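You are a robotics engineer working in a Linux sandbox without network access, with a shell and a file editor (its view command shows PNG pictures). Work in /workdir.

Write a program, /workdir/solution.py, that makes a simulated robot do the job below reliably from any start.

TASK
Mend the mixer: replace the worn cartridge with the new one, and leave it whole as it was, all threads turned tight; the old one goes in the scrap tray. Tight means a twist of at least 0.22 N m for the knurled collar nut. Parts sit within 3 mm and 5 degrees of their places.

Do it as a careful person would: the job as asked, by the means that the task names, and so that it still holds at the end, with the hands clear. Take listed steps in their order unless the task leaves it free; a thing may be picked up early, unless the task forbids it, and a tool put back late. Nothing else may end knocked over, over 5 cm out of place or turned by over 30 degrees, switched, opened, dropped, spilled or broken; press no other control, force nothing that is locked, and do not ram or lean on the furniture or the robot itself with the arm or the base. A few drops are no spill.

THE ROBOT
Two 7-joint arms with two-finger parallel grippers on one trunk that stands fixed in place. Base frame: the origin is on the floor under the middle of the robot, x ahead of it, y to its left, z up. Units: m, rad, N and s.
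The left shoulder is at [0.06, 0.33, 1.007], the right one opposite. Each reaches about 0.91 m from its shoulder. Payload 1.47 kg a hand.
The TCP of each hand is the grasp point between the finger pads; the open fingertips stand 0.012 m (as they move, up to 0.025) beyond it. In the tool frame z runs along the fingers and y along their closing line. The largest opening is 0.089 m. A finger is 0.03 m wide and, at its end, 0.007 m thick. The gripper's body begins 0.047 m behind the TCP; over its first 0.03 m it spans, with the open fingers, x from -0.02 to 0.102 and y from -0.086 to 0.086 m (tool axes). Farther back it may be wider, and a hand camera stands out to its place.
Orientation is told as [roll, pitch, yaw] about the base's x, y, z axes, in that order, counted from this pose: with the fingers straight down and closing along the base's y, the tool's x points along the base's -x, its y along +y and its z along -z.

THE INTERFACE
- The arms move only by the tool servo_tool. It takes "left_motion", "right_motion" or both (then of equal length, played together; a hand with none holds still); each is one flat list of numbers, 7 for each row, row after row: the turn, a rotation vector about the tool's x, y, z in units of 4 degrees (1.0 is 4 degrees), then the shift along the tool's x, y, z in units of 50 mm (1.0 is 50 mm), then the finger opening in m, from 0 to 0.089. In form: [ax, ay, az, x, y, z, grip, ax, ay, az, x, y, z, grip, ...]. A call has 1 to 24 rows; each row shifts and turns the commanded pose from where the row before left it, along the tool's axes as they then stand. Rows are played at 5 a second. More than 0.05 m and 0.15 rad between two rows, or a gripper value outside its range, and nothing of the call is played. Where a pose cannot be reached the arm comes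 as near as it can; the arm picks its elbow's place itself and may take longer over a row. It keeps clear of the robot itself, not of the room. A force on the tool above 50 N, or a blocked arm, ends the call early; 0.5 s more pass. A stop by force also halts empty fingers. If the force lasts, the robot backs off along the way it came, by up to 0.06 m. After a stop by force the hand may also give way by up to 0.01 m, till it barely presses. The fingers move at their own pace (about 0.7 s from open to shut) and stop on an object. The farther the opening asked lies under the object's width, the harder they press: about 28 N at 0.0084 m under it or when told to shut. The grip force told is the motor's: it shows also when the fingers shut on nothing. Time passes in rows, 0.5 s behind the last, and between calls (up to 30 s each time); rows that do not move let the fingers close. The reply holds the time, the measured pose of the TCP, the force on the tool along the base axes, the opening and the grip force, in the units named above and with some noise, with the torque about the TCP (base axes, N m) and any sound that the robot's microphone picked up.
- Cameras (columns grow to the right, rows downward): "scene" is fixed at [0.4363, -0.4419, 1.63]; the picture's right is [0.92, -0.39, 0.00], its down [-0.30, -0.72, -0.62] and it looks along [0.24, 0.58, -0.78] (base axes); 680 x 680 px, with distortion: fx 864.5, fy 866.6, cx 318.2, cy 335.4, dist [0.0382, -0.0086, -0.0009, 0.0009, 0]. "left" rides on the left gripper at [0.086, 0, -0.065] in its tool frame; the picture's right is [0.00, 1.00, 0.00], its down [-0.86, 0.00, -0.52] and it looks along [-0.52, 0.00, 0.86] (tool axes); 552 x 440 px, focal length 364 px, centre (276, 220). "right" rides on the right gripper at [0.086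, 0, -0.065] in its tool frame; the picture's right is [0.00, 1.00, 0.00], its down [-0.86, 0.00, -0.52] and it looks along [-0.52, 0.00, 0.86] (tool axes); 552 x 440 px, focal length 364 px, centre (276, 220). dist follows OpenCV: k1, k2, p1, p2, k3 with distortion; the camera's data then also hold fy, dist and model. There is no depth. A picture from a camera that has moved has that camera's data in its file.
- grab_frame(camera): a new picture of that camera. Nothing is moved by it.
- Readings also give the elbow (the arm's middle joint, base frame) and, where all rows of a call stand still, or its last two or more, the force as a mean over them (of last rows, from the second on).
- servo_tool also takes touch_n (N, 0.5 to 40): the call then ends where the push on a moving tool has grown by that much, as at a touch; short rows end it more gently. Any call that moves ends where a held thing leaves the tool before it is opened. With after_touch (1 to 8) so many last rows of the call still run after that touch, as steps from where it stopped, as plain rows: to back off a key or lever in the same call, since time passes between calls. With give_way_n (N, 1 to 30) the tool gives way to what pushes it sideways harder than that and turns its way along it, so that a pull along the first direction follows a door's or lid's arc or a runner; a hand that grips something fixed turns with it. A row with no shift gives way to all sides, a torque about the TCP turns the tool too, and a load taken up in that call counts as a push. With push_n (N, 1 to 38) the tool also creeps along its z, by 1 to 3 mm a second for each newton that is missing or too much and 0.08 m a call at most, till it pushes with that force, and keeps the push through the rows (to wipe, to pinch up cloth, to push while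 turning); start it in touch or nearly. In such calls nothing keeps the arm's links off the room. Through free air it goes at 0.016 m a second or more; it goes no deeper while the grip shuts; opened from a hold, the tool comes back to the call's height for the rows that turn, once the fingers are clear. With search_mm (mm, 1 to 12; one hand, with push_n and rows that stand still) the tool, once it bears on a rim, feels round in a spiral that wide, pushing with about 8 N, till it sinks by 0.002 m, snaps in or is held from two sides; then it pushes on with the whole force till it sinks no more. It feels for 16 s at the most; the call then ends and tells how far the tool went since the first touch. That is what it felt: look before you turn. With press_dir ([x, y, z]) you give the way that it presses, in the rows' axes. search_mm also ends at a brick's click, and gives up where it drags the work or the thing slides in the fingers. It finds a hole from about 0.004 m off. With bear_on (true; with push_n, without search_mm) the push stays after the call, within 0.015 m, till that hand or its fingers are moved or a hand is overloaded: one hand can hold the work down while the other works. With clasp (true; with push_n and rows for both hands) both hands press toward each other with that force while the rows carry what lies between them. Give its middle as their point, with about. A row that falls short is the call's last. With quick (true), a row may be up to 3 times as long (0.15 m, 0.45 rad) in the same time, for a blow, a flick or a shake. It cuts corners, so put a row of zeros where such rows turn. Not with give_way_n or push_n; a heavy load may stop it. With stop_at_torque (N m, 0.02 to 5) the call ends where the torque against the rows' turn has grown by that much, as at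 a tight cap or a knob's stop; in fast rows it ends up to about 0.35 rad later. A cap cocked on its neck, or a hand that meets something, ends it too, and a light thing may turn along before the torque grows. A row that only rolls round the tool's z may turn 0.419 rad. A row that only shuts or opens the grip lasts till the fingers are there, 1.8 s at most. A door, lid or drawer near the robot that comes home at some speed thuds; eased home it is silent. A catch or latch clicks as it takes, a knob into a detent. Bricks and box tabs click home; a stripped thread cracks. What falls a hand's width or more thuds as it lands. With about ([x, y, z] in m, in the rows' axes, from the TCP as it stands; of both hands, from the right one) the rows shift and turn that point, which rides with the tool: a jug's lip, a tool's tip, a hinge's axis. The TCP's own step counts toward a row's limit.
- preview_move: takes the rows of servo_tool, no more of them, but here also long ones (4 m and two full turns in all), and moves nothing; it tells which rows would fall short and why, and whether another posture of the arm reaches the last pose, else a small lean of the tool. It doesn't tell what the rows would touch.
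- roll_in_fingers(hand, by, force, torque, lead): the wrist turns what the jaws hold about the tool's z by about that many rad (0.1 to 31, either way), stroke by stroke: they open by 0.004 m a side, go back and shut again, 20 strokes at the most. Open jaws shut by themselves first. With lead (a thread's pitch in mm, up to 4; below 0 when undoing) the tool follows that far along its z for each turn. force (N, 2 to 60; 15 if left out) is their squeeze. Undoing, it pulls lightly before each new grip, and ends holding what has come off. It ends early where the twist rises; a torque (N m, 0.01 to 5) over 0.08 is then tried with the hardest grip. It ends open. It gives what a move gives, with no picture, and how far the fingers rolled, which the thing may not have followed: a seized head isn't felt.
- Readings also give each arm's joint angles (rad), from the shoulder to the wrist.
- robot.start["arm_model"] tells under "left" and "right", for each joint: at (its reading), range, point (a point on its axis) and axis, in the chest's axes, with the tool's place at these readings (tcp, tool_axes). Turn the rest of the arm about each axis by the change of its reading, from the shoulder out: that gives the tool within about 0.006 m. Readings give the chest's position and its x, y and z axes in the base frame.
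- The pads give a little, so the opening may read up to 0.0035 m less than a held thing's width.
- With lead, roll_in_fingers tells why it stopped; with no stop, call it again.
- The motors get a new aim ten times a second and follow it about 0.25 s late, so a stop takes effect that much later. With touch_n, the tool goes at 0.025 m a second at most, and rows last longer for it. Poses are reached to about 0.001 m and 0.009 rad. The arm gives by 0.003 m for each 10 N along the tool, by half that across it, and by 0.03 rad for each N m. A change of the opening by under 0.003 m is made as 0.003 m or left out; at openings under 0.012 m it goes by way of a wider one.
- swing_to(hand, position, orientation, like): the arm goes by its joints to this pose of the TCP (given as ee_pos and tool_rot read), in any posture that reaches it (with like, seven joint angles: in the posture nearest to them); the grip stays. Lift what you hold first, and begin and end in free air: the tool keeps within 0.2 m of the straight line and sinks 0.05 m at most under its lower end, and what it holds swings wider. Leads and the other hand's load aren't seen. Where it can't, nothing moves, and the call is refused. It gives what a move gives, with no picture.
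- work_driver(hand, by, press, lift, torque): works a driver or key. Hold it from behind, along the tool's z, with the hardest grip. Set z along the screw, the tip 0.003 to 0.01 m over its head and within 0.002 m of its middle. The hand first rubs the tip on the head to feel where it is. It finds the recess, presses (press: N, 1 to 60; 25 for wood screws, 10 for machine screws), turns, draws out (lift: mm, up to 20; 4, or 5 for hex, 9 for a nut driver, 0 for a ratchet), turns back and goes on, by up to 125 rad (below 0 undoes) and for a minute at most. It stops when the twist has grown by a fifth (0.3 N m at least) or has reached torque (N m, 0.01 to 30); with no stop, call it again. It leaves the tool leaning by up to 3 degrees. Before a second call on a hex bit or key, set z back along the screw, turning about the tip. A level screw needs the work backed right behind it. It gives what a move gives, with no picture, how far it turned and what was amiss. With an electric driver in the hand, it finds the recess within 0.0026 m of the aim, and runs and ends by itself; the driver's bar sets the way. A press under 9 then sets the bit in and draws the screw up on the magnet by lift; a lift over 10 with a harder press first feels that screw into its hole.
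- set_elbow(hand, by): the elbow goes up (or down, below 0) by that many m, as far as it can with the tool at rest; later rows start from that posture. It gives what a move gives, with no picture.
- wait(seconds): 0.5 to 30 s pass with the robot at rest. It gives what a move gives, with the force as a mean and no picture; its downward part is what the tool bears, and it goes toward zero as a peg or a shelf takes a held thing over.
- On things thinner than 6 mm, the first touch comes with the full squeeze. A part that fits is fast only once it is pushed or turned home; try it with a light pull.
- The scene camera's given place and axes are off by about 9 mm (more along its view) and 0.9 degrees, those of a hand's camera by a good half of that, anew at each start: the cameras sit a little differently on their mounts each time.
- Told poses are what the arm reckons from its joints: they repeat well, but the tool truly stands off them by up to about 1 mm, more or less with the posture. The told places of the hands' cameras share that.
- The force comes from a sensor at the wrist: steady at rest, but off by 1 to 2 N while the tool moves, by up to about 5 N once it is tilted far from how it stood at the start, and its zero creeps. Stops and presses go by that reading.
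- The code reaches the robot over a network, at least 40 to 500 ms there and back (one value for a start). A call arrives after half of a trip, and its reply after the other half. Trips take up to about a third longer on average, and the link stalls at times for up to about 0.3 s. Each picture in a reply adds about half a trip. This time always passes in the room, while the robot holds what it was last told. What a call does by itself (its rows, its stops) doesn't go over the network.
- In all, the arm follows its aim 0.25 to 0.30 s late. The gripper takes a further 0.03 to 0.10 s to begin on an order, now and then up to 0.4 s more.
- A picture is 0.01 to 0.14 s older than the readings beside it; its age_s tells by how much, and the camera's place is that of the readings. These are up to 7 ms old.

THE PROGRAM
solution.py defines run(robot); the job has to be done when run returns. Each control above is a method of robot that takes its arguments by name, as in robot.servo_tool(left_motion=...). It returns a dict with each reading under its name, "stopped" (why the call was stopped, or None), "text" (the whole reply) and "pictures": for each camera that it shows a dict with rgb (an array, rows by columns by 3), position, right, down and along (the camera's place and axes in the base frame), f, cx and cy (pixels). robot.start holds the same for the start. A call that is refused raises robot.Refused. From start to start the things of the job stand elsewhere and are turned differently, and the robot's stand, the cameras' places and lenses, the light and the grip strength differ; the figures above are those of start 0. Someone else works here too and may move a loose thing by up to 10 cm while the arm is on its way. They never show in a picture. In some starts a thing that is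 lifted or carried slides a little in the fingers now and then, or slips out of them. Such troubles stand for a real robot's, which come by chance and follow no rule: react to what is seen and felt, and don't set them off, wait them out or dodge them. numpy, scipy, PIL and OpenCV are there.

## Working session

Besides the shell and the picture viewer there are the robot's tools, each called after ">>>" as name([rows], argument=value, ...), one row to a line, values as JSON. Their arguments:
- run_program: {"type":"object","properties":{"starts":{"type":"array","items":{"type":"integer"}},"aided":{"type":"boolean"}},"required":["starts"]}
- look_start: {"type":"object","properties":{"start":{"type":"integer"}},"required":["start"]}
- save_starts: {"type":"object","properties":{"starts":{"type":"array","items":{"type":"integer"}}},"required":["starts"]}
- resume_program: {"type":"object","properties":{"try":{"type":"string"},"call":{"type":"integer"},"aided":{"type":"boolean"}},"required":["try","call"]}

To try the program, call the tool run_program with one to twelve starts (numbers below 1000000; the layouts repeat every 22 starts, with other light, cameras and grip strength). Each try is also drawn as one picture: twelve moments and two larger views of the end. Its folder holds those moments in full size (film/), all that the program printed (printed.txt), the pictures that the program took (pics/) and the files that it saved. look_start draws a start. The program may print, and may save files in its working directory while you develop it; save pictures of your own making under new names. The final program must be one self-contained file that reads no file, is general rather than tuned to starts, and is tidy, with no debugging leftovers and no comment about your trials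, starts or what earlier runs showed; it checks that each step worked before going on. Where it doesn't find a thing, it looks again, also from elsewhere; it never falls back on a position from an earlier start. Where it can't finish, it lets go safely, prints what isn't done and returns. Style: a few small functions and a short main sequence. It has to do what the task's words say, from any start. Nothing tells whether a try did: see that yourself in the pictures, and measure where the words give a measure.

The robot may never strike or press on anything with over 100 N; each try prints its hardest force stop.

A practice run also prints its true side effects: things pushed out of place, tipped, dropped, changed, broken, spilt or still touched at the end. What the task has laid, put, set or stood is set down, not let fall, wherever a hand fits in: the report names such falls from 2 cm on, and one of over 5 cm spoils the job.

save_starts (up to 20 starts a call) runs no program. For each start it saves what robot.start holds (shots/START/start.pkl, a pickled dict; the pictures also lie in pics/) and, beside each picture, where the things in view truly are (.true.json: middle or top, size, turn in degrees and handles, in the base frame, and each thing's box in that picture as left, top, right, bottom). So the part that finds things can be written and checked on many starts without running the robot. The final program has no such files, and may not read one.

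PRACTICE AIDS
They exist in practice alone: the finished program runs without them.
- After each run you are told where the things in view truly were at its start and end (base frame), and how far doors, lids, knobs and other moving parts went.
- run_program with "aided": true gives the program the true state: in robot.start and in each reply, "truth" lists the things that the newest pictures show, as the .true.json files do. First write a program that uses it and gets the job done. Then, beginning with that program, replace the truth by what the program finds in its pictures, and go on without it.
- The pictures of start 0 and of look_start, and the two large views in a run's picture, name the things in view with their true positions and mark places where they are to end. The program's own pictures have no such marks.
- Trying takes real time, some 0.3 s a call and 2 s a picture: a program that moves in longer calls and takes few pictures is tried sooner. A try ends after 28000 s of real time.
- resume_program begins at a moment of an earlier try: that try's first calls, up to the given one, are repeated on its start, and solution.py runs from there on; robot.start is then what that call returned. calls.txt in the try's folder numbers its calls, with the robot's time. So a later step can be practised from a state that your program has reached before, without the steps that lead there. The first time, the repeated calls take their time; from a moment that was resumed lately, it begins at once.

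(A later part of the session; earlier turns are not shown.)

>>> run_program(starts=[49,51,52,53], aided=true)

```text
start 49: the program ran to its end; ended at 721 s after 435 calls; force stops 0; side effects: none; picture: runs/026_start49/film.png
truly, at the start (base frame, m): new cartridge middle [0.57, 0.207, 0.777], turned 88.0 degrees; knurled collar nut middle [0.68, 0.07, 0.884], turned -90.0 degrees; tap lever middle [0.644, 0.07, 0.921], turned -90.0 degrees; scrap tray inside top [0.755, -0.162, 0.756], turned -90.0 degrees
truly, at the end (base frame, m): knurled collar nut middle [0.681, 0.07, 0.885], turned 99.0 degrees; tap lever middle [0.645, 0.069, 0.921], turned -89.0 degrees; worn cartridge middle [0.757, -0.162, 0.793], turned -90.0 degrees; scrap tray inside top [0.755, -0.162, 0.756], turned -90.0 degrees

start 51: the program ran to its end; ended at 717 s after 438 calls; force stops 0; side effects: none; picture: runs/026_start51/film.png
truly, at the start (base frame, m): new cartridge middle [0.579, 0.266, 0.777], turned 152.0 degrees; knurled collar nut middle [0.68, 0.12, 0.884], turned -90.0 degrees; tap lever middle [0.644, 0.12, 0.921], turned -90.0 degrees; scrap tray inside top [0.755, -0.112, 0.756], turned -90.0 degrees
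truly, at the end (base frame, m): knurled collar nut middle [0.68, 0.12, 0.885], turned 129.0 degrees; tap lever middle [0.644, 0.121, 0.921], turned -91.0 degrees; worn cartridge middle [0.757, -0.111, 0.793], turned -120.0 degrees; scrap tray inside top [0.755, -0.112, 0.756], turned -90.0 degrees
the collar nut slipped out of the fingers; trying again

start 52: the program ran to its end; ended at 839 s after 418 calls; force stops 0; side effects: none; picture: runs/026_start52/film.png
truly, at the start (base frame, m): new cartridge middle [0.576, 0.379, 0.757], turned -79.0 degrees; knurled collar nut middle [0.68, 0.17, 0.884], turned -90.0 degrees; tap lever middle [0.644, 0.17, 0.921], turned -90.0 degrees; scrap tray inside top [0.755, -0.062, 0.756], turned -90.0 degrees
truly, at the end (base frame, m): knurled collar nut middle [0.681, 0.17, 0.885], turned 173.0 degrees; tap lever middle [0.645, 0.171, 0.921], turned -91.0 degrees; worn cartridge middle [0.756, -0.061, 0.793], turned -30.0 degrees; scrap tray inside top [0.755, -0.062, 0.756], turned -90.0 degrees
truly, parts that move: laser bracket slides from 0 (shut) to 160 (open) mm: -0 at the start, -0 to -0 on the way, -0 at the end

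start 53: the program ran to its end; ended at 688 s after 431 calls; force stops 0; side effects: none; picture: runs/026_start53/film.png
truly, at the start (base frame, m): new cartridge middle [0.585, 0.43, 0.777], turned -129.0 degrees; knurled collar nut middle [0.68, 0.17, 0.884], turned -90.0 degrees; tap lever middle [0.644, 0.17, 0.921], turned -90.0 degrees; scrap tray inside top [0.755, -0.062, 0.756], turned -90.0 degrees
truly, at the end (base frame, m): knurled collar nut middle [0.681, 0.17, 0.885], turned 171.0 degrees; tap lever middle [0.645, 0.17, 0.921], turned -90.0 degrees; worn cartridge middle [0.756, -0.062, 0.793], turned -30.0 degrees; scrap tray inside top [0.755, -0.062, 0.756], turned -90.0 degrees
```

```bash
cd /workdir; for s in 49 51 52 53; do echo "-- $s"; dev/lg 026_start$s 150 | grep -E "touch_top|search|!!|~|Error" | grep -v heard | cut -c1-110 | head -12; done
```

```text
-- 49
76 touch_top[8] 0.1945 -0.2 tapz 0.7396 abs -0.6 
450 touch_top[28] 0.186 0.2 tapz 0.7394 abs -0.4 
643 touch_top[34] 0.156 2.1 tapz 0.7394 abs 1.5 
699 touch_top[40] 0.1945 1.0 tapz 0.7394 abs 0.4 
-- 51
77 touch_top[8] 0.1945 -0.3 tapz 0.7389 abs -1.4 
415 touch_top[28] 0.186 1.0 tapz 0.7386 abs -0.4 
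450 ~ stopped in row 4 (left hand): the held thing left the tool; the commanded pose is now the measured one [
452 !! the collar nut slipped out of the fingers; trying again
639 touch_top[38] 0.156 2.9 tapz 0.7386 abs 1.5 
697 touch_top[44] 0.1945 1.6 tapz 0.7386 abs 0.2 
-- 52
88 touch_top[8] 0.1945 0.4 tapz 0.7372 abs -2.4 
526 touch_top[28] 0.186 0.4 tapz 0.7376 abs -2.0 
749 touch_top[34] 0.156 2.2 tapz 0.7376 abs -0.2 
817 touch_top[40] 0.1945 1.4 tapz 0.7376 abs -1.0 
-- 53
70 touch_top[8] 0.1945 0.3 tapz 0.7382 abs -1.5 
419 touch_top[28] 0.186 0.4 tapz 0.7385 abs -1.1 
619 touch_top[34] 0.156 2.5 tapz 0.7385 abs 1.0 
669 touch_top[40] 0.1945 1.2 tapz 0.7385 abs -0.3 
```

```bash
cd /workdir && wc -l src/* && cat dev/build && cat dev/lg && cat dev/ed.py && cat dev/hook.py
```

```text
  124 src/a_geometry.py
  146 src/b_shapes.py
  213 src/c_vision.py
  120 src/d_scene.py
  216 src/e_arm.py
  314 src/f_skills.py
  306 src/g_job.py
 1439 total
#!/bin/bash
cd /workdir; cat src/[a-g]_*.py > solution.py; [ "$1" != final ] && cat dev/hook.py $1 >> solution.py; python3 -c "import ast;ast.parse(open('solution.py').read())"; wc -l solution.py
#!/bin/bash
d=$(ls -d /workdir/runs/* | tail -1); [ -n "$1" ] && d=$(ls -d /workdir/runs/*$1 | tail -1)
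sed 's/  */ /g; s/STOP stopped in/STOP/' $d/log.txt | cut -c1-${2:-250}
def sub(f, old, new, count=1):
    p = '/workdir/src/' + [n for n in __import__('os').listdir('/workdir/src') if n.startswith(f)][0]
    s = open(p).read()
    assert s.count(old) >= 1, ('missing', old[:60])
    assert count == 0 or s.count(old) == count, ('ambiguous', old[:60], s.count(old))
    open(p, 'w').write(s.replace(old, new))
def between(f, start, end, new):
    p = '/workdir/src/' + [n for n in __import__('os').listdir('/workdir/src') if n.startswith(f)][0]
    s = open(p).read(); i = s.index(start); j = s.index(end, i + 1) if end else len(s)
    open(p, 'w').write(s[:i] + new + s[j:])

# ---- development logging
import pickle as _pk, time as _tm, functools as _ft, traceback as _tb, builtins as _bi
np.set_printoptions(precision=4, suppress=True, linewidth=220)
_F = open('log.txt', 'w'); _TR = {}; _S = []; _ST = {'t': 0, 'depth': 0, 'robot': None, 'bench': None}
_KEY = {'lever': 'tap lever', 'collar nut': 'knurled collar nut', 'new cartridge': 'new cartridge', 'worn cartridge': 'worn cartridge', 'scrap tray': 'scrap tray'}
def _log(*a): _bi.print(f"{_ST['t']:.0f}", *a, file=_F, flush=True)
def print(*a): _log('!!', *a); _bi.print(*a)
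def _err(part, T):
    t = _TR.get(_KEY[part.name])
    if not t: return f'{apply(T, part.middle).round(3)} tilt {np.degrees(tilt(T)):.0f}'
    return f"{part.name[:6]} true {t['centre']} y{t['yaw']:.0f} t{t['tilt']} err {((apply(T, part.middle) - t['centre']) * 1000).round(1)} y{np.degrees(bearing(T[:3, 0])) - 90:.0f} t{np.degrees(tilt(T)):.0f}"
_read = Arm.read
def _read2(self, reply):
    _read(self, reply); _ST['t'] = reply['t']; _ST['bench'] = self.bench; self.reply = reply
    for t in reply.get('truth') or []: _TR[t['name']] = t
    odd = [f'{k}: {v}'[:170] for k, v in reply.items() if any(w in k for w in ('sound', 'out of reach', 'heard')) and v != 'row 1']
    if reply.get('stopped') and not any(w in reply['stopped'] for w in ('force on the tool changed', 'torque grew', 'it sank')): odd.append(reply['stopped'][:150])
    if odd: _log('   ~', *odd, reply[self.side + '_joint angles'] if 'heard' not in reply else '')
Arm.read = _read2
def _look(self):
    self.rest(1)
    r = self.robot.grab_frame(camera=self.side); p = r['pictures'][self.side]
    for t in r.get('truth') or []: _TR[t['name']] = t
    b = self.bench
    _S.append(dict(p, tcp=self.T[:3, 3], R=self.T[:3, :3], gap=self.gap, side=self.side, truth=list(_TR.values()), t=_ST['t'], mount=self.mount, tag=_tb.extract_stack()[-2].name + ':' + _tb.extract_stack()[-3].name,
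                   tap=b.tap, places={k.name: v for k, v in b.places.items()}, hold=self.hold and (self.hold.part.name, self.hold.pose, self.hold.width)))
    return View(p, self.mount, [(fingers(self.gap), self.T)])
Arm.look = _look
def _hand(a): return f"{a.side[0]} p{a.T[:3,3]} lean{np.degrees(np.arccos(-np.clip(a.T[2,2],-1,1))):.0f} roll{a.roll:.2f}/{posture(a.shoulder,a.T)[1]:.2f} g{a.gap:.4f}"
def _wrap(name, after):
    if name not in globals(): return
    f = globals()[name]
    @_ft.wraps(f)
    def g(*a, **k):
        c0 = _tm.process_time(); r = f(*a, **k)
        _log(f'{name}[{len(_S) - 1}]', after(r, *a), f'cpu{_tm.process_time() - c0:.1f}' if _tm.process_time() - c0 > 2 else '')
        return r
    globals()[name] = g
_wrap('survey', lambda r, a: f"tap {a.bench.tap[:3,3]} {np.degrees(bearing(a.bench.tap[:3,0])):.1f} mount {(a.mount*1000).round(1)} {[p.name for p in a.bench.places]}")
_wrap('locate', lambda r, a, p, *_: _err(p, a.bench.places[p]) + f" sup {[round(float(agreement(p.shape, a.bench.places[p], v, a.bench.blockers(p))), 2) for v in r]}")
_wrap('inspect', lambda r, a: _err(a.hold.part, r) + f" in hand {(1000*apply(a.hold.pose, a.hold.part.middle)).round(1)} sup {agreement(a.hold.part.shape, r, View(_S[-1], a.mount, [(fingers(a.gap), a.T)]), a.bench.blockers()):.2f}")
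_wrap('take', lambda r, a, p, *_: _hand(a))
_wrap('release', lambda r, a, *_: _hand(a))
_wrap('grip_nut', lambda r, a, *_: f"tap {a.bench.tap[:2,3]} " + str([_TR.get('knurled collar nut', {}).get(k) for k in ('centre', 'yaw', 'tilt')]))
_wrap('tighten', lambda r, a: f"{r} " + str([_TR.get('knurled collar nut', {}).get(k) for k in ('centre', 'yaw', 'tilt')]))
_wrap('measure', lambda r, a, p, *_: f"{np.round(r, 4)} " + _err(p, a.bench.places[p]))
_wrap('press_home', lambda r, a: str([_TR.get('tap lever', {}).get(k) for k in ('centre', 'yaw', 'tilt')]))
_wrap('touch_top', lambda r, a, e, g: f'{e} {r*1000:.1f} tapz {a.bench.tap[2,3]:.4f} abs {(r+a.bench.tap[2,3]-0.74)*1000:.1f}')
_wrap('key_in', lambda r, a: str([_TR.get('new cartridge', {}).get(k) for k in ('centre', 'yaw', 'tilt')]))
_rest = Arm.rest
def _rest2(self, rows=3, **o):
    t = _ST['t']; r = _rest(self, rows, **o)
    if 'search_mm' in o: _log('   search', f"{_ST['t']-t:.0f}s", self.reply.get('the left tool went since the first touch'), (self.reply['stopped'] or '')[28:80])
    return r
Arm.rest = _rest2
_run = run
def run(robot):
    try: _run(robot)
    except Exception:
        _log(*[f"{f.name}:{f.lineno}" for f in _tb.extract_tb(__import__("sys").exc_info()[2]) if f.name != "g"], _tb.format_exc().splitlines()[-1]); _bi.print(_tb.format_exc().splitlines()[-1])
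    finally:
        _log('END cpu', round(_tm.process_time())); _pk.dump(({}, _S), open('shots.pkl', 'wb'))
_travel = Arm.travel
def _travel2(self, goal):
    q = self.joints; _travel(self, goal)
    if _VERBOSE > 1: _log('   q', self.side[0], self.joints.round(2), 'ease', round(float(posture(self.shoulder, self.T)[0]), 2))
Arm.travel = _travel2
_VERBOSE = 1
```

```bash
cd /workdir && cat src/a_geometry* src/b_shapes* src/c_vision*
```

```text
import contextlib
import itertools
from collections import namedtuple

import cv2
import numpy as np
from scipy.optimize import least_squares
from scipy.spatial import ConvexHull
from scipy.spatial.transform import Rotation

X, Y, UP = np.eye(3)
LIKELY, SEEN, SURE = 0.15, 0.2, 0.33
BOTH_RIMS, LOW_RIM, TOP_RIM, NO_RIM = (True, True), (True, False), (False, True), (False, False)


# ---------------------------------------------------------------- geometry

def unit(v):
    return v / np.maximum(np.linalg.norm(v, axis=-1, keepdims=True), 1e-12)


def wrap(angle):
    return (angle + np.pi) % (2 * np.pi) - np.pi


def turn(rotvec):
    return Rotation.from_rotvec(rotvec).as_matrix()


def rotvec(R):
    return Rotation.from_matrix(R).as_rotvec()


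def pose(place=(0, 0, 0), R=np.eye(3)):
    T = np.eye(4)
    T[:3, :3], T[:3, 3] = R, place
    return T


def yawed(angle):
    return pose(R=turn(UP * angle))


def apply(T, points):
    return np.asarray(points) @ T[:3, :3].T + T[:3, 3]


def inverse(T):
    return pose(-T[:3, 3] @ T[:3, :3], T[:3, :3].T)


def bearing(v):
    return np.arctan2(v[..., 1], v[..., 0])


def tilt(T):
    return np.arccos(np.clip(T[2, 2], -1, 1))


def circle(count):
    return np.arange(count) * 2 * np.pi / count


def along(a, b, step):
    """Points on the line from a to b, each followed by the line's direction."""
    n = int(np.clip(np.linalg.norm(b - a) / step, 1, 24))
    return np.c_[a + np.outer((np.arange(n) + 0.5) / n, b - a), np.tile(unit(b - a), (n, 1))]


class Solid:
    """A convex body between two polygons. It serves to find edges, to hide them and as an obstacle."""

    def __init__(self, low, high, rims=BOTH_RIMS, is_round=False, frame=np.eye(4)):
        self.low, self.high, self.is_round, self.frame = low, high, is_round, frame
        self.corners = apply(frame, np.r_[low, high])
        self.planes = np.unique(ConvexHull(self.corners).equations.round(6), axis=0)
        lines = [(a, b) for rim, shows in zip((low, high), rims) if shows for a, b in zip(rim, np.roll(rim, 1, 0))]
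        if not is_round:
            lines = [(a, b) for a, b in lines if np.linalg.norm(a - b) > 0.005] + list(zip(low, high) if all(rims) else [])
        self.creases = np.concatenate([along(a, b, 0.003) for a, b in lines] + [np.zeros((0, 6))])

    def edges(self, eye):
        """Points and directions of the creases and of the contour as seen from eye."""
        edges = [self.creases]
        if self.is_round:
            eye = apply(inverse(self.frame), eye)
            (r0, _, z0), (r1, _, z1) = self.low[0], self.high[0]
            cosine = (r0 + (r1 - r0) * (eye[2] - z0) / (z1 - z0)) / max(np.hypot(*eye[:2]), 1e-9)
            for side in (-1, 1) if abs(cosine) < 1 and z1 - z0 > 0.002 else ():
                angle = bearing(eye) + side * np.arccos(cosine)
                out = np.array([np.cos(angle), np.sin(angle), 0])
                edges.append(along(r0 * out + z0 * UP, r1 * out + z1 * UP, 0.0025))
        edges = np.concatenate(edges)
        return np.c_[apply(self.frame, edges[:, :3]), edges[:, 3:] @ self.frame[:3, :3].T]

    def hides(self, points, eye):
        normals, offsets = self.planes[:, :3], self.planes[:, 3] + 0.0002
        rate = (eye - points) @ normals.T
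        meets = -(points @ normals.T + offsets) / np.where(np.abs(rate) < 1e-12, 1e-12, rate)
        return np.where(rate < 0, meets, 0).max(1).clip(0) < np.where(rate >= 0, meets, 1).min(1)

    def distance(self, points):
        if self.is_round:
            p = apply(inverse(self.frame), points)
            (r0, _, z0), (r1, _, z1) = self.low[0], self.high[0]
            gaps = np.stack([np.hypot(p[..., 0], p[..., 1]) - max(r0, r1), np.maximum(z0 - p[..., 2], p[..., 2] - z1)], -1)
            return np.linalg.norm(gaps.clip(0), axis=-1) + gaps.max(-1).clip(None, 0)
        return (points @ self.planes[:, :3].T + self.planes[:, 3]).max(-1)


def barrel(radius, z0, z1, top_radius=None, rims=BOTH_RIMS, frame=np.eye(4)):
    ring = np.c_[np.cos(circle(28)), np.sin(circle(28)), np.zeros(28)]
    return Solid(radius * ring + z0 * UP, (top_radius or radius) * ring + z1 * UP, rims, True, frame)


def ring(radius, z):
    """A circular edge on a face or round a barrel."""
    return barrel(radius, z - 0.0001, z + 0.0001, rims=TOP_RIM)


def block(x0, x1, y0, y1, z0, z1, rims=BOTH_RIMS, frame=np.eye(4)):
    base = np.array([[x0, y0, 0], [x1, y0, 0], [x1, y1, 0], [x0, y1, 0]])
    return Solid(base + z0 * UP, base + z1 * UP, rims, frame=frame)


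def rod(a, b, radius):
    way = unit(np.subtract(b, a))
    side = unit(np.cross(way, [0.3, 0.4, 0.5]))
    frame = pose(a, np.c_[side, np.cross(way, side), way])
    return barrel(radius, 0, np.linalg.norm(np.subtract(b, a)), rims=NO_RIM, frame=frame)


def distance(bodies, points):
    """Distance from each point to the nearest of the bodies, which are (shape, pose) pairs."""
    least = np.full(points.shape[:-1], np.inf)
    for shape, T in bodies:
        local = apply(inverse(T), points)
        corners = np.concatenate([solid.corners for solid in shape])
        near = np.all((local > corners.min(0) - 0.12) & (local < corners.max(0) + 0.12), axis=-1)
        if near.any():
            least[near] = np.min([least[near]] + [solid.distance(local[near]) for solid in shape], axis=0)
    return least


# ---------------------------------------------------------------- the hand

WIDE_OPEN, TIPS = 0.089, 48
CAMERA_AT, CAMERA_ALONG = np.array([0.086, 0, -0.065]), np.array([-0.517, 0, 0.856])


def hand_axes(heading, lean=0.0):
    """Fingers down and the camera toward heading; lean swings the fingers to the camera's side."""
    return turn(UP * heading) @ turn(-Y * lean) @ np.diag([1.0, -1.0, -1.0])


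def tip_reach(gap):
    """How far the fingertips stand beyond the TCP at this opening."""
    return np.interp(gap, [0.024, 0.035, 0.05, 0.07, 0.089], [0.025, 0.0244, 0.0229, 0.0186, 0.012])


def fingers(gap):
    """The two fingers in the tool frame, as far as they hide things from the camera."""
    def section(z, thick, side):
        return np.array([[x, side * (gap / 2 + y), z] for x, y in [(-0.016, 0), (0.016, 0), (0.016, thick), (-0.016, thick)]])
    return [Solid(section(tip_reach(gap) - 0.06, 0.028, side), section(tip_reach(gap), 0.008, side)) for side in (-1, 1)]


def hand_balls(gap):
    """Balls (x, y, z, radius) in the tool frame for the fingers (the first TIPS), the gripper and the wrist."""
    balls = [(x, side * (gap / 2 + y), tip_reach(gap) - back, 0) for x in (-0.015, 0, 0.015) for side in (-1, 1)
             for back, thick in [(0, 0.007), (0.012, 0.008), (0.025, 0.015), (0.042, 0.028)] for y in (0, thick)]
    balls += [(0, y, -0.062, 0.02) for y in np.linspace(-1, 1, 5) * (gap / 2 + 0.024)]
    balls += [(x, y, -0.067, 0.02) for x in (0.04, 0.082) for y in (-0.035, 0, 0.035)]
    balls += [(0.07, 0, -0.11, 0.035), (0, -0.02, -0.115, 0.045), (0, 0.02, -0.115, 0.045),
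              (0, 0, -0.17, 0.052), (0, 0, -0.23, 0.06), (0, 0, -0.29, 0.06)]
    return np.array(balls)


# ---------------------------------------------------------------- the things of the job

Grasp = namedtuple('Grasp', 'pose width cost')


def grasps(lowest, width, spins, most_lean=np.pi / 2, cost=0.0, frame=np.eye(4)):
    """Hand poses that close across a part's z axis, the fingers' lowest corner at the height lowest."""
    found = []
    leans = [lean for lean in np.linspace(-np.pi / 2, np.pi / 2, 17) if abs(lean) <= most_lean + 1e-6]
    for spin, lean in itertools.product(spins, leans):
        R, side = hand_axes(spin, lean), 1 if lean >= 0 else -1
        behind_axis = np.interp(abs(lean), [0, 0.3, 0.8, np.pi / 2], [0.015, 0.008, 0, -0.01])
        corner = lowest * UP - side * behind_axis * turn(UP * spin)[:, 0]
        tcp = corner + side * 0.015 * R[:, 0] - tip_reach(width) * R[:, 2]
        found.append(Grasp(frame @ pose(tcp, R), width, cost))
    return found


class Part:
    """A loose thing: its shape, its colour, and the ways it can rest and be held. Its origin lies on its axis
    at its lower end. On the mixer, that end has its seat and is clear of the rest at these heights over the table;
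    it can be let go at let_go_at over its seat, and is in below in_at."""

    def __init__(self, name, shape, colour, rests, holds=(), seat=None, clear_at=None, let_go_at=0.0, in_at=0.0, spins=circle(24)):
        self.name, self.shape, self.colour, self.spins = name, shape, colour, spins
        self.seat, self.clear_at, self.let_go_at, self.in_at = seat, clear_at, let_go_at, in_at
        self.corners = np.concatenate([solid.corners for solid in shape])
        self.middle = (self.corners.min(0) + self.corners.max(0)) / 2
        self.rests = [[self.resting(turn(UP * yaw) @ R) for yaw in yaws] for R, yaws in rests]
        self.grasps = [g for g in holds if self.room_for(g) > 0.001]

    def resting(self, R):
        """The pose in which the part, so turned, lies on the plane z = 0 with its middle over the origin."""
        return pose([*-(R @ self.middle)[:2], -(self.corners @ R[2]).min()], R)

    def room_for(self, grasp):
        balls = hand_balls(grasp.width + 0.008)
        return (distance([(self.shape, inverse(grasp.pose))], balls[:, :3]) - balls[:, 3]).min()


def blue(r, g, b):
    """Like gold and red: how strongly pixels have the colour; from 1 on they clearly have it."""
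    return (b - r) / (r + b + 0.04) / 0.3


def gold(r, g, b):
    return (r - b) / (r + b + 0.04) / 0.5 * (g > 0.5 * r)


def red(r, g, b):
    return (r - b) / (r + b + 0.04) / 0.35 * (g < 0.45 * r)


# The mixer's frame lies on the table under its axis; the lever points along -x and the spout along -y.
BOARD_TOP, HOLDER_TOP, SLAB_TOP, RIM, STEM_TOP, PITCH = 0.012, 0.022, 0.0485, 0.146, 0.186, 0.0015
NUT_TOP, LEVER_TOP = 0.156, 0.1945
NUT_WIDTH, BODY_WIDTH, NECK_WIDTH, STEM_WIDTH = 0.0506, 0.035, 0.025, 0.009
SLAB = block(-0.05, 0.05, -0.1, 0.1, BOARD_TOP, SLAB_TOP, TOP_RIM)
MIXER = [SLAB, barrel(0.024, SLAB_TOP, 0.132, rims=NO_RIM), barrel(0.021, 0.132, RIM, rims=TOP_RIM),
         rod((0, 0, 0.08), (0, -0.15, 0.124), 0.01), rod((0, -0.15, 0.124), (0, -0.178, 0.116), 0.01),
         rod((0, -0.173, 0.12), (0, -0.17, 0.088), 0.011)]
BOARD = [block(-0.065, 0.135, -0.29, 0.29, 0, BOARD_TOP, TOP_RIM), block(-0.035, 0.105, 0.216, 0.27, BOARD_TOP, HOLDER_TOP, TOP_RIM),
         block(-0.063, 0.063, -0.08, 0.08, BOARD_TOP, 0.026, NO_RIM), block(-0.02, 0.02, -0.113, 0.113, BOARD_TOP, 0.026, NO_RIM)]
TABLE = [block(-0.19, 0.6, -0.8, 0.8, -0.05, 0)]
LEAFLET = [block(0, 0.2, -0.35, 0.35, 0, 0.28, frame=pose((0.145, 0, 0), turn(0.25 * Y)))]

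HANDLE = pose((-0.022, 0, 0.0292), turn(0.15 * Y))
CARTRIDGE = [barrel(0.0174, 0.004, 0.04), barrel(0.0123, 0.04, 0.0537), block(-0.0043, 0.0043, -0.0043, 0.0043, 0.0537, 0.074),
             ring(0.0175, 0.0083), ring(0.0175, 0.011),
             *(barrel(0.002, 0, 0.004, rims=NO_RIM, frame=pose((0, y, 0))) for y in (-0.009, 0.009))]
CARTRIDGE_RESTS = [(np.eye(3), circle(16)[:4]), (turn(Y * np.pi / 2), circle(32)), (turn(Y * 0.27), circle(12))]

LEVER = Part('lever', [barrel(0.024, 0, 0.032, rims=LOW_RIM), barrel(0.024, 0.032, 0.0355, 0.0212, TOP_RIM),
                       block(-0.073, 0, -0.0055, 0.0055, -0.004, 0.004, frame=HANDLE),
                       *(rod(apply(HANDLE, [0, y, 0]), apply(HANDLE, [-0.071, y, 0]), 0.004) for y in (-0.0042, 0.0042))],
             None, [(np.eye(3), circle(48)), (turn(X * np.pi) @ turn(Y * -0.07), circle(48))]
             + [(turn(X * side * np.pi / 2) @ turn(UP * side * 0.18), circle(48)) for side in (-1, 1)],
             grasps(0.003, 0.048, np.add.outer([0, np.pi], [-0.4, -0.2, 0, 0.2, 0.4]).ravel(), 1.2),
             seat=0.159, clear_at=STEM_TOP + 0.008, let_go_at=0.001, in_at=0.007, spins=[0.0])
NUT = Part('collar nut', [barrel(0.0253, 0, 0.0195, rims=LOW_RIM), barrel(0.0253, 0.0195, 0.024, 0.0215, TOP_RIM),
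                          ring(0.0133, 0.024), ring(0.0215, 0)],
           gold, [(np.eye(3), [0]), (turn(X * np.pi), [0]), (turn(Y * np.pi / 2), circle(24))],
           grasps(0.003, NUT_WIDTH, circle(36)), seat=0.132, clear_at=STEM_TOP + 0.008, let_go_at=0.007, in_at=0.016)
NEW = Part('new cartridge', CARTRIDGE, blue, CARTRIDGE_RESTS, grasps(0.025, BODY_WIDTH, circle(36)),
           seat=0.112, clear_at=RIM + 0.008, let_go_at=0.012, in_at=0.022)
WORN = Part('worn cartridge', CARTRIDGE + [barrel(0.0155, 0.04, 0.043)], None, CARTRIDGE_RESTS,
            grasps(0.056, STEM_WIDTH, circle(4), 1.0, cost=0.3) + grasps(0.016, BODY_WIDTH, circle(36)),
            seat=0.112, clear_at=RIM + 0.008)
TRAY = Part('scrap tray', [block(-0.049, 0.049, -0.049, 0.049, 0, 0.004, LOW_RIM)]
            + [block(0.051, 0.054, -0.046, 0.046, 0.004, 0.028, TOP_RIM, yawed(angle)) for angle in circle(4)],
            red, [(np.eye(3), circle(48)[:12])])


# ---------------------------------------------------------------- seeing

def own_edges(shape, eye):
    """A shape's edge points and directions, less those that it hides itself."""
    edges = np.concatenate([solid.edges(eye) for solid in shape])
    for solid in shape:
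        edges = edges[~solid.hides(edges[:, :3], eye)]
    return edges


class View:
    """One picture of a hand camera, with its edges and the fingers that hide part of it."""

    def __init__(self, picture, mount, blockers):
        self.picture, self.blockers = picture, blockers
        self.rgb = np.ascontiguousarray(picture['rgb'])
        self.size = np.array(self.rgb.shape[1::-1])
        self.K = np.array([[picture['f'], 0, picture['cx'] - 0.5],
                           [0, picture.get('fy', picture['f']), picture['cy'] - 0.5], [0, 0, 1.0]])
        if 'dist' in picture:
            self.rgb = cv2.undistort(self.rgb, self.K, np.array(picture['dist'], float))
        self.smooth = cv2.GaussianBlur(self.rgb.astype(np.float32) / 255, (0, 0), 0.8)
        lab = cv2.cvtColor(self.smooth, cv2.COLOR_RGB2Lab)
        gx, gy = (cv2.Scharr(lab, cv2.CV_32F, dx, 1 - dx) / 32 for dx in (1, 0))
        self.tensor = np.dstack([(gx * gx).sum(2), (gx * gy).sum(2), (gy * gy).sum(2)])
        self.grain = 8 * np.percentile(self.tensor[..., 0] + self.tensor[..., 2], 30) + 0.1
        self.chamfer = None
        self.remount(mount)

    def remount(self, mount):
        """Correct the told camera pose by a turn and a shift in the camera's own axes."""
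        told = Rotation.from_matrix([self.picture[k] for k in ('right', 'down', 'along')]).as_matrix()
        self.axes = turn(mount[:3]) @ told
        self.eye = np.array(self.picture['position']) + mount[3:] @ told

    def project(self, points):
        p = (points - self.eye) @ (self.K @ self.axes).T
        return p[..., :2] / np.maximum(p[..., 2:], 1e-3)

    def rays(self, pixels):
        pixels = np.asarray(pixels, float)
        return unit(np.concatenate([pixels, np.ones_like(pixels[..., :1])], -1) @ np.linalg.inv(self.K).T @ self.axes)

    def on_level(self, pixels, z):
        rays = self.rays(pixels)
        return self.eye + rays * (z - self.eye[2]) / np.minimum(rays[..., 2:], -0.05)

    def outline(self, shape, T, others=(), blocked=True):
        """The shape's edge points in sight: their places, pixels and normals in the picture."""
        edges = own_edges(shape, apply(inverse(T), self.eye))
        points, ways = apply(T, edges[:, :3]), edges[:, 3:] @ T[:3, :3].T
        pixels = self.project(points)
        shows = np.all((pixels > 3) & (pixels < self.size - 4), axis=1)
        for solids, frame in [*self.blockers, *others] if blocked else ():
            local, eye = apply(inverse(frame), points), apply(inverse(frame), self.eye)
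            for solid in solids:
                shows &= ~solid.hides(local, eye)
        step = self.project(points + 1e-4 * ways) - pixels
        return points[shows], pixels[shows], unit(step[shows, ::-1] * [1, -1])

    def edges_across(self, pixels, normals, reach):
        """Offsets and weights of the picture's edges that cross the normals, within reach pixels."""
        steps = np.arange(-reach - 1, reach + 2.0)
        at = (pixels[:, None] + normals[:, None] * steps[:, None]).astype(np.float32)
        xx, xy, yy = cv2.remap(self.tensor, at[..., 0], at[..., 1], cv2.INTER_LINEAR).transpose(2, 0, 1)
        nx, ny = normals.T[:, :, None]
        across = (nx * nx * xx + 2 * nx * ny * xy + ny * ny * yy).clip(1e-9)
        weights = ((across - 4 * (xx + yy - across)) / (xx + yy + self.grain)).clip(0)[:, 1:-1]
        before, here, after = (np.sqrt(across[:, i:len(steps) - 2 + i]) for i in range(3))
        is_peak = (here >= before) & (here > after)
        refined = 0.5 * (before - after) / np.minimum(before - 2 * here + after, -1e-9)
        return steps[1:-1] + np.where(is_peak, refined, 0), weights * is_peak

    def nearness(self):
        """For eight directions, how much nearer each pixel lies to an edge of that direction than is usual there."""
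        if self.chamfer is None:
            xx, xy, yy = self.tensor.transpose(2, 0, 1)
            angle, strength = 0.5 * np.arctan2(2 * xy, xx - yy), xx + yy
            rows, columns = np.indices(angle.shape, dtype=np.float32)
            is_edge = strength > self.grain
            for side in (-1, 1):
                is_edge &= strength >= cv2.remap(strength, columns + side * np.cos(angle), rows + side * np.sin(angle), cv2.INTER_LINEAR)
            maps = []
            for direction in circle(8):
                others = ~(is_edge & (np.abs(wrap(2 * angle - direction)) < 0.65))
                near = np.exp(-0.5 * (cv2.distanceTransform(others.astype(np.uint8), cv2.DIST_L2, 3) / 2.5) ** 2)
                maps.append(np.pad(near - 0.8 * cv2.GaussianBlur(near, (0, 0), 9), 100))
            self.chamfer = np.array(maps)
        return self.chamfer

    def coloured(self, colour):
        return colour(*self.smooth.transpose(2, 0, 1)) > 1

    def speckled(self):
        """Where the picture has fine edges in all directions, as on granite."""
        shade = np.log(self.smooth.mean(2) + 0.05)
        gx, gy = (cv2.Scharr(shade, cv2.CV_32F, dx, 1 - dx) / 32 for dx in (1, 0))
        xx, xy, yy = (cv2.GaussianBlur(product, (0, 0), 3) for product in (gx * gx, gx * gy, gy * gy))
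        fine = (xx + yy) / 2 - np.hypot((xx - yy) / 2, xy)
        return cv2.blur((fine > 0.12 * np.percentile(fine, 99)).astype(np.float32), (17, 17)) > 0.8


def blobs(mask, most=4):
    """The middles of a mask's largest patches."""
    mask = cv2.morphologyEx(mask.astype(np.uint8), cv2.MORPH_OPEN, np.ones((3, 3)))
    _, _, stats, middles = cv2.connectedComponentsWithStats(cv2.dilate(mask, np.ones((7, 7))))
    areas = stats[1:, cv2.CC_STAT_AREA]
    return [middles[1 + i] for i in np.argsort(-areas)[:most] if areas[i] > 150]


def match(shape, T, view, width):
    """Slide a shape's outline over the picture by up to width pixels; give the best score and pose."""
    points, pixels, normals = view.outline(shape, T, blocked=False)
    if len(points) < 40:
        return -1.0, T
    maps, (weights, directions) = view.nearness(), balanced(normals)
    columns, rows = pixels.round().astype(int).T + 100
    scores = sum(weight * maps[d, r - width:r + width + 1:2, c - width:c + width + 1:2]
                 for weight, d, r, c in zip(weights.astype(np.float32), directions, rows, columns))
    shift = 2 * np.array(np.unravel_index(scores.argmax(), scores.shape)[::-1]) - width
    middle = points.mean(0)
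    return scores.max(), pose(view.on_level(view.project(middle) + shift, middle[2]) - middle) @ T


def fit(shape, T, views, spread, reach=8, others=()):
    """Move a shape's pose onto the edges in the views. spread tells how far the pose may be off:
    (turns, shifts) about and along the axes of the base, or of the frame given as third item."""
    frame = spread[2] if len(spread) > 2 else np.eye(3)
    prior = np.diag(1 / np.r_[np.ones(3) * spread[0], np.ones(3) * spread[1]] ** 2)
    middle = np.concatenate([solid.corners for solid in shape]).mean(0)
    moved = np.zeros(6)
    for reach in (reach, max(3, reach // 2), 3, 2):
        centre, found = apply(T, middle), []
        for view in views:
            points, pixels, normals = view.outline(shape, T, others)
            if len(points):
                ways = [np.cross(axis, points - centre) for axis in frame.T] + list(frame.T)
                slopes = [((view.project(points + 1e-5 * way) - pixels) * normals).sum(1) / 1e-5 for way in ways]
                found.append((np.array(slopes).T, *view.edges_across(pixels, normals, reach)))
        if not found:
            break
        slopes, offsets, weights = (np.concatenate(part) for part in zip(*found))
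        step = np.zeros(6)
        for blur in np.geomspace(reach / 2, max(0.7, reach / 5), 8):
            near = weights * np.exp(-0.5 * ((offsets - (slopes @ step)[:, None]) / blur) ** 2)
            trusted = slopes.T / (near.sum(1) + 0.3) / (2 * blur) ** 2
            step = np.linalg.solve(trusted * near.sum(1) @ slopes + prior, trusted @ (near * offsets).sum(1) - prior @ moved)
        T = pose(centre + frame @ step[3:], turn(frame @ step[:3])) @ pose(-centre) @ T
        moved += step
    return T


def balanced(normals):
    """Weights that add up to one and keep long straight edges from outvoting the rest."""
    directions = np.round(bearing(normals) / (np.pi / 8)).astype(int) % 8
    weights = 1 / (np.bincount(directions, minlength=8)[directions] + len(normals) / 32)
    return weights / weights.sum(), directions


def agreement(shape, T, view, others=()):
    """The share of the shape's visible edge points that lie on an edge of the picture, beyond chance."""
    _, pixels, normals = view.outline(shape, T, others)
    if len(pixels) < 25:
        return 0.0
    offsets, weights = view.edges_across(pixels, normals, 10)
    hits = [(weights * np.exp(-0.5 * ((offsets - at) / 1.2) ** 2)).max(1) @ balanced(normals)[0] for at in (0, -8, -5, 5, 8)]
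    whole = len(own_edges(shape, apply(inverse(T), view.eye)))
    return (hits[0] - np.mean(hits[1:])) * min(1, len(pixels) / (0.6 * whole))


def ray_gaps(a, b, pixels_a, pixels_b):
    """By how many pixels the rays through matched points of two views miss each other."""
    rays_a, rays_b, base = a.rays(pixels_a), b.rays(pixels_b), unit(b.eye - a.eye)
    across_a, across_b = np.cross(base, rays_a), np.cross(base, rays_b)
    return a.K[0, 0] * (across_a * rays_b).sum(1) / np.sqrt((across_a ** 2 + across_b ** 2).sum(1))


def calibrate(views, known=()):
    """Find how a camera really sits on its mount, from the points that its views share with each other and with known views."""
    sift = cv2.SIFT_create(1200, contrastThreshold=0.02)
    everything = [*known, *views]
    features = [sift.detectAndCompute(cv2.cvtColor(view.rgb, cv2.COLOR_RGB2GRAY), None) for view in everything]
    pairs = []
    for i, j in itertools.combinations(range(len(everything)), 2):
        (keys_a, marks_a), (keys_b, marks_b) = features[i], features[j]
        if j < len(known) or min(len(keys_a), len(keys_b)) < 8:
            continue
        good = [m for m, n in cv2.BFMatcher().knnMatch(marks_a, marks_b, k=2) if m.distance < 0.75 * n.distance]
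        if len(good) >= 8:
            a = np.array([keys_a[m.queryIdx].pt for m in good]) - 0.25
            b = np.array([keys_b[m.trainIdx].pt for m in good]) - 0.25
            keep = (np.abs(ray_gaps(everything[i], everything[j], a, b)) < 30) & (np.linalg.norm(a - b, axis=1) > 2)
            pairs.append((everything[i], everything[j], a[keep], b[keep]))

    def misfit(mount):
        for view in views:
            view.remount(mount)
        return np.concatenate([mount * 30] + [ray_gaps(*pair) for pair in pairs])

    mount = np.zeros(6)
    for scale in (4, 1.5, 0.5):
        mount = least_squares(misfit, mount, loss='cauchy', f_scale=scale, x_scale=0.01).x
    misfit(mount)
    return mount


def meeting_point(views, pixels):
    """The point nearest to the rays through these pixels, and how far it lies from them."""
    across = [np.eye(3) - np.outer(view.rays(p), view.rays(p)) for view, p in zip(views, pixels)]
    point = np.linalg.lstsq(sum(across), sum(A @ view.eye for A, view in zip(across, views)), rcond=None)[0]
    return point, max(np.linalg.norm(A @ (point - view.eye)) for A, view in zip(across, views))
```

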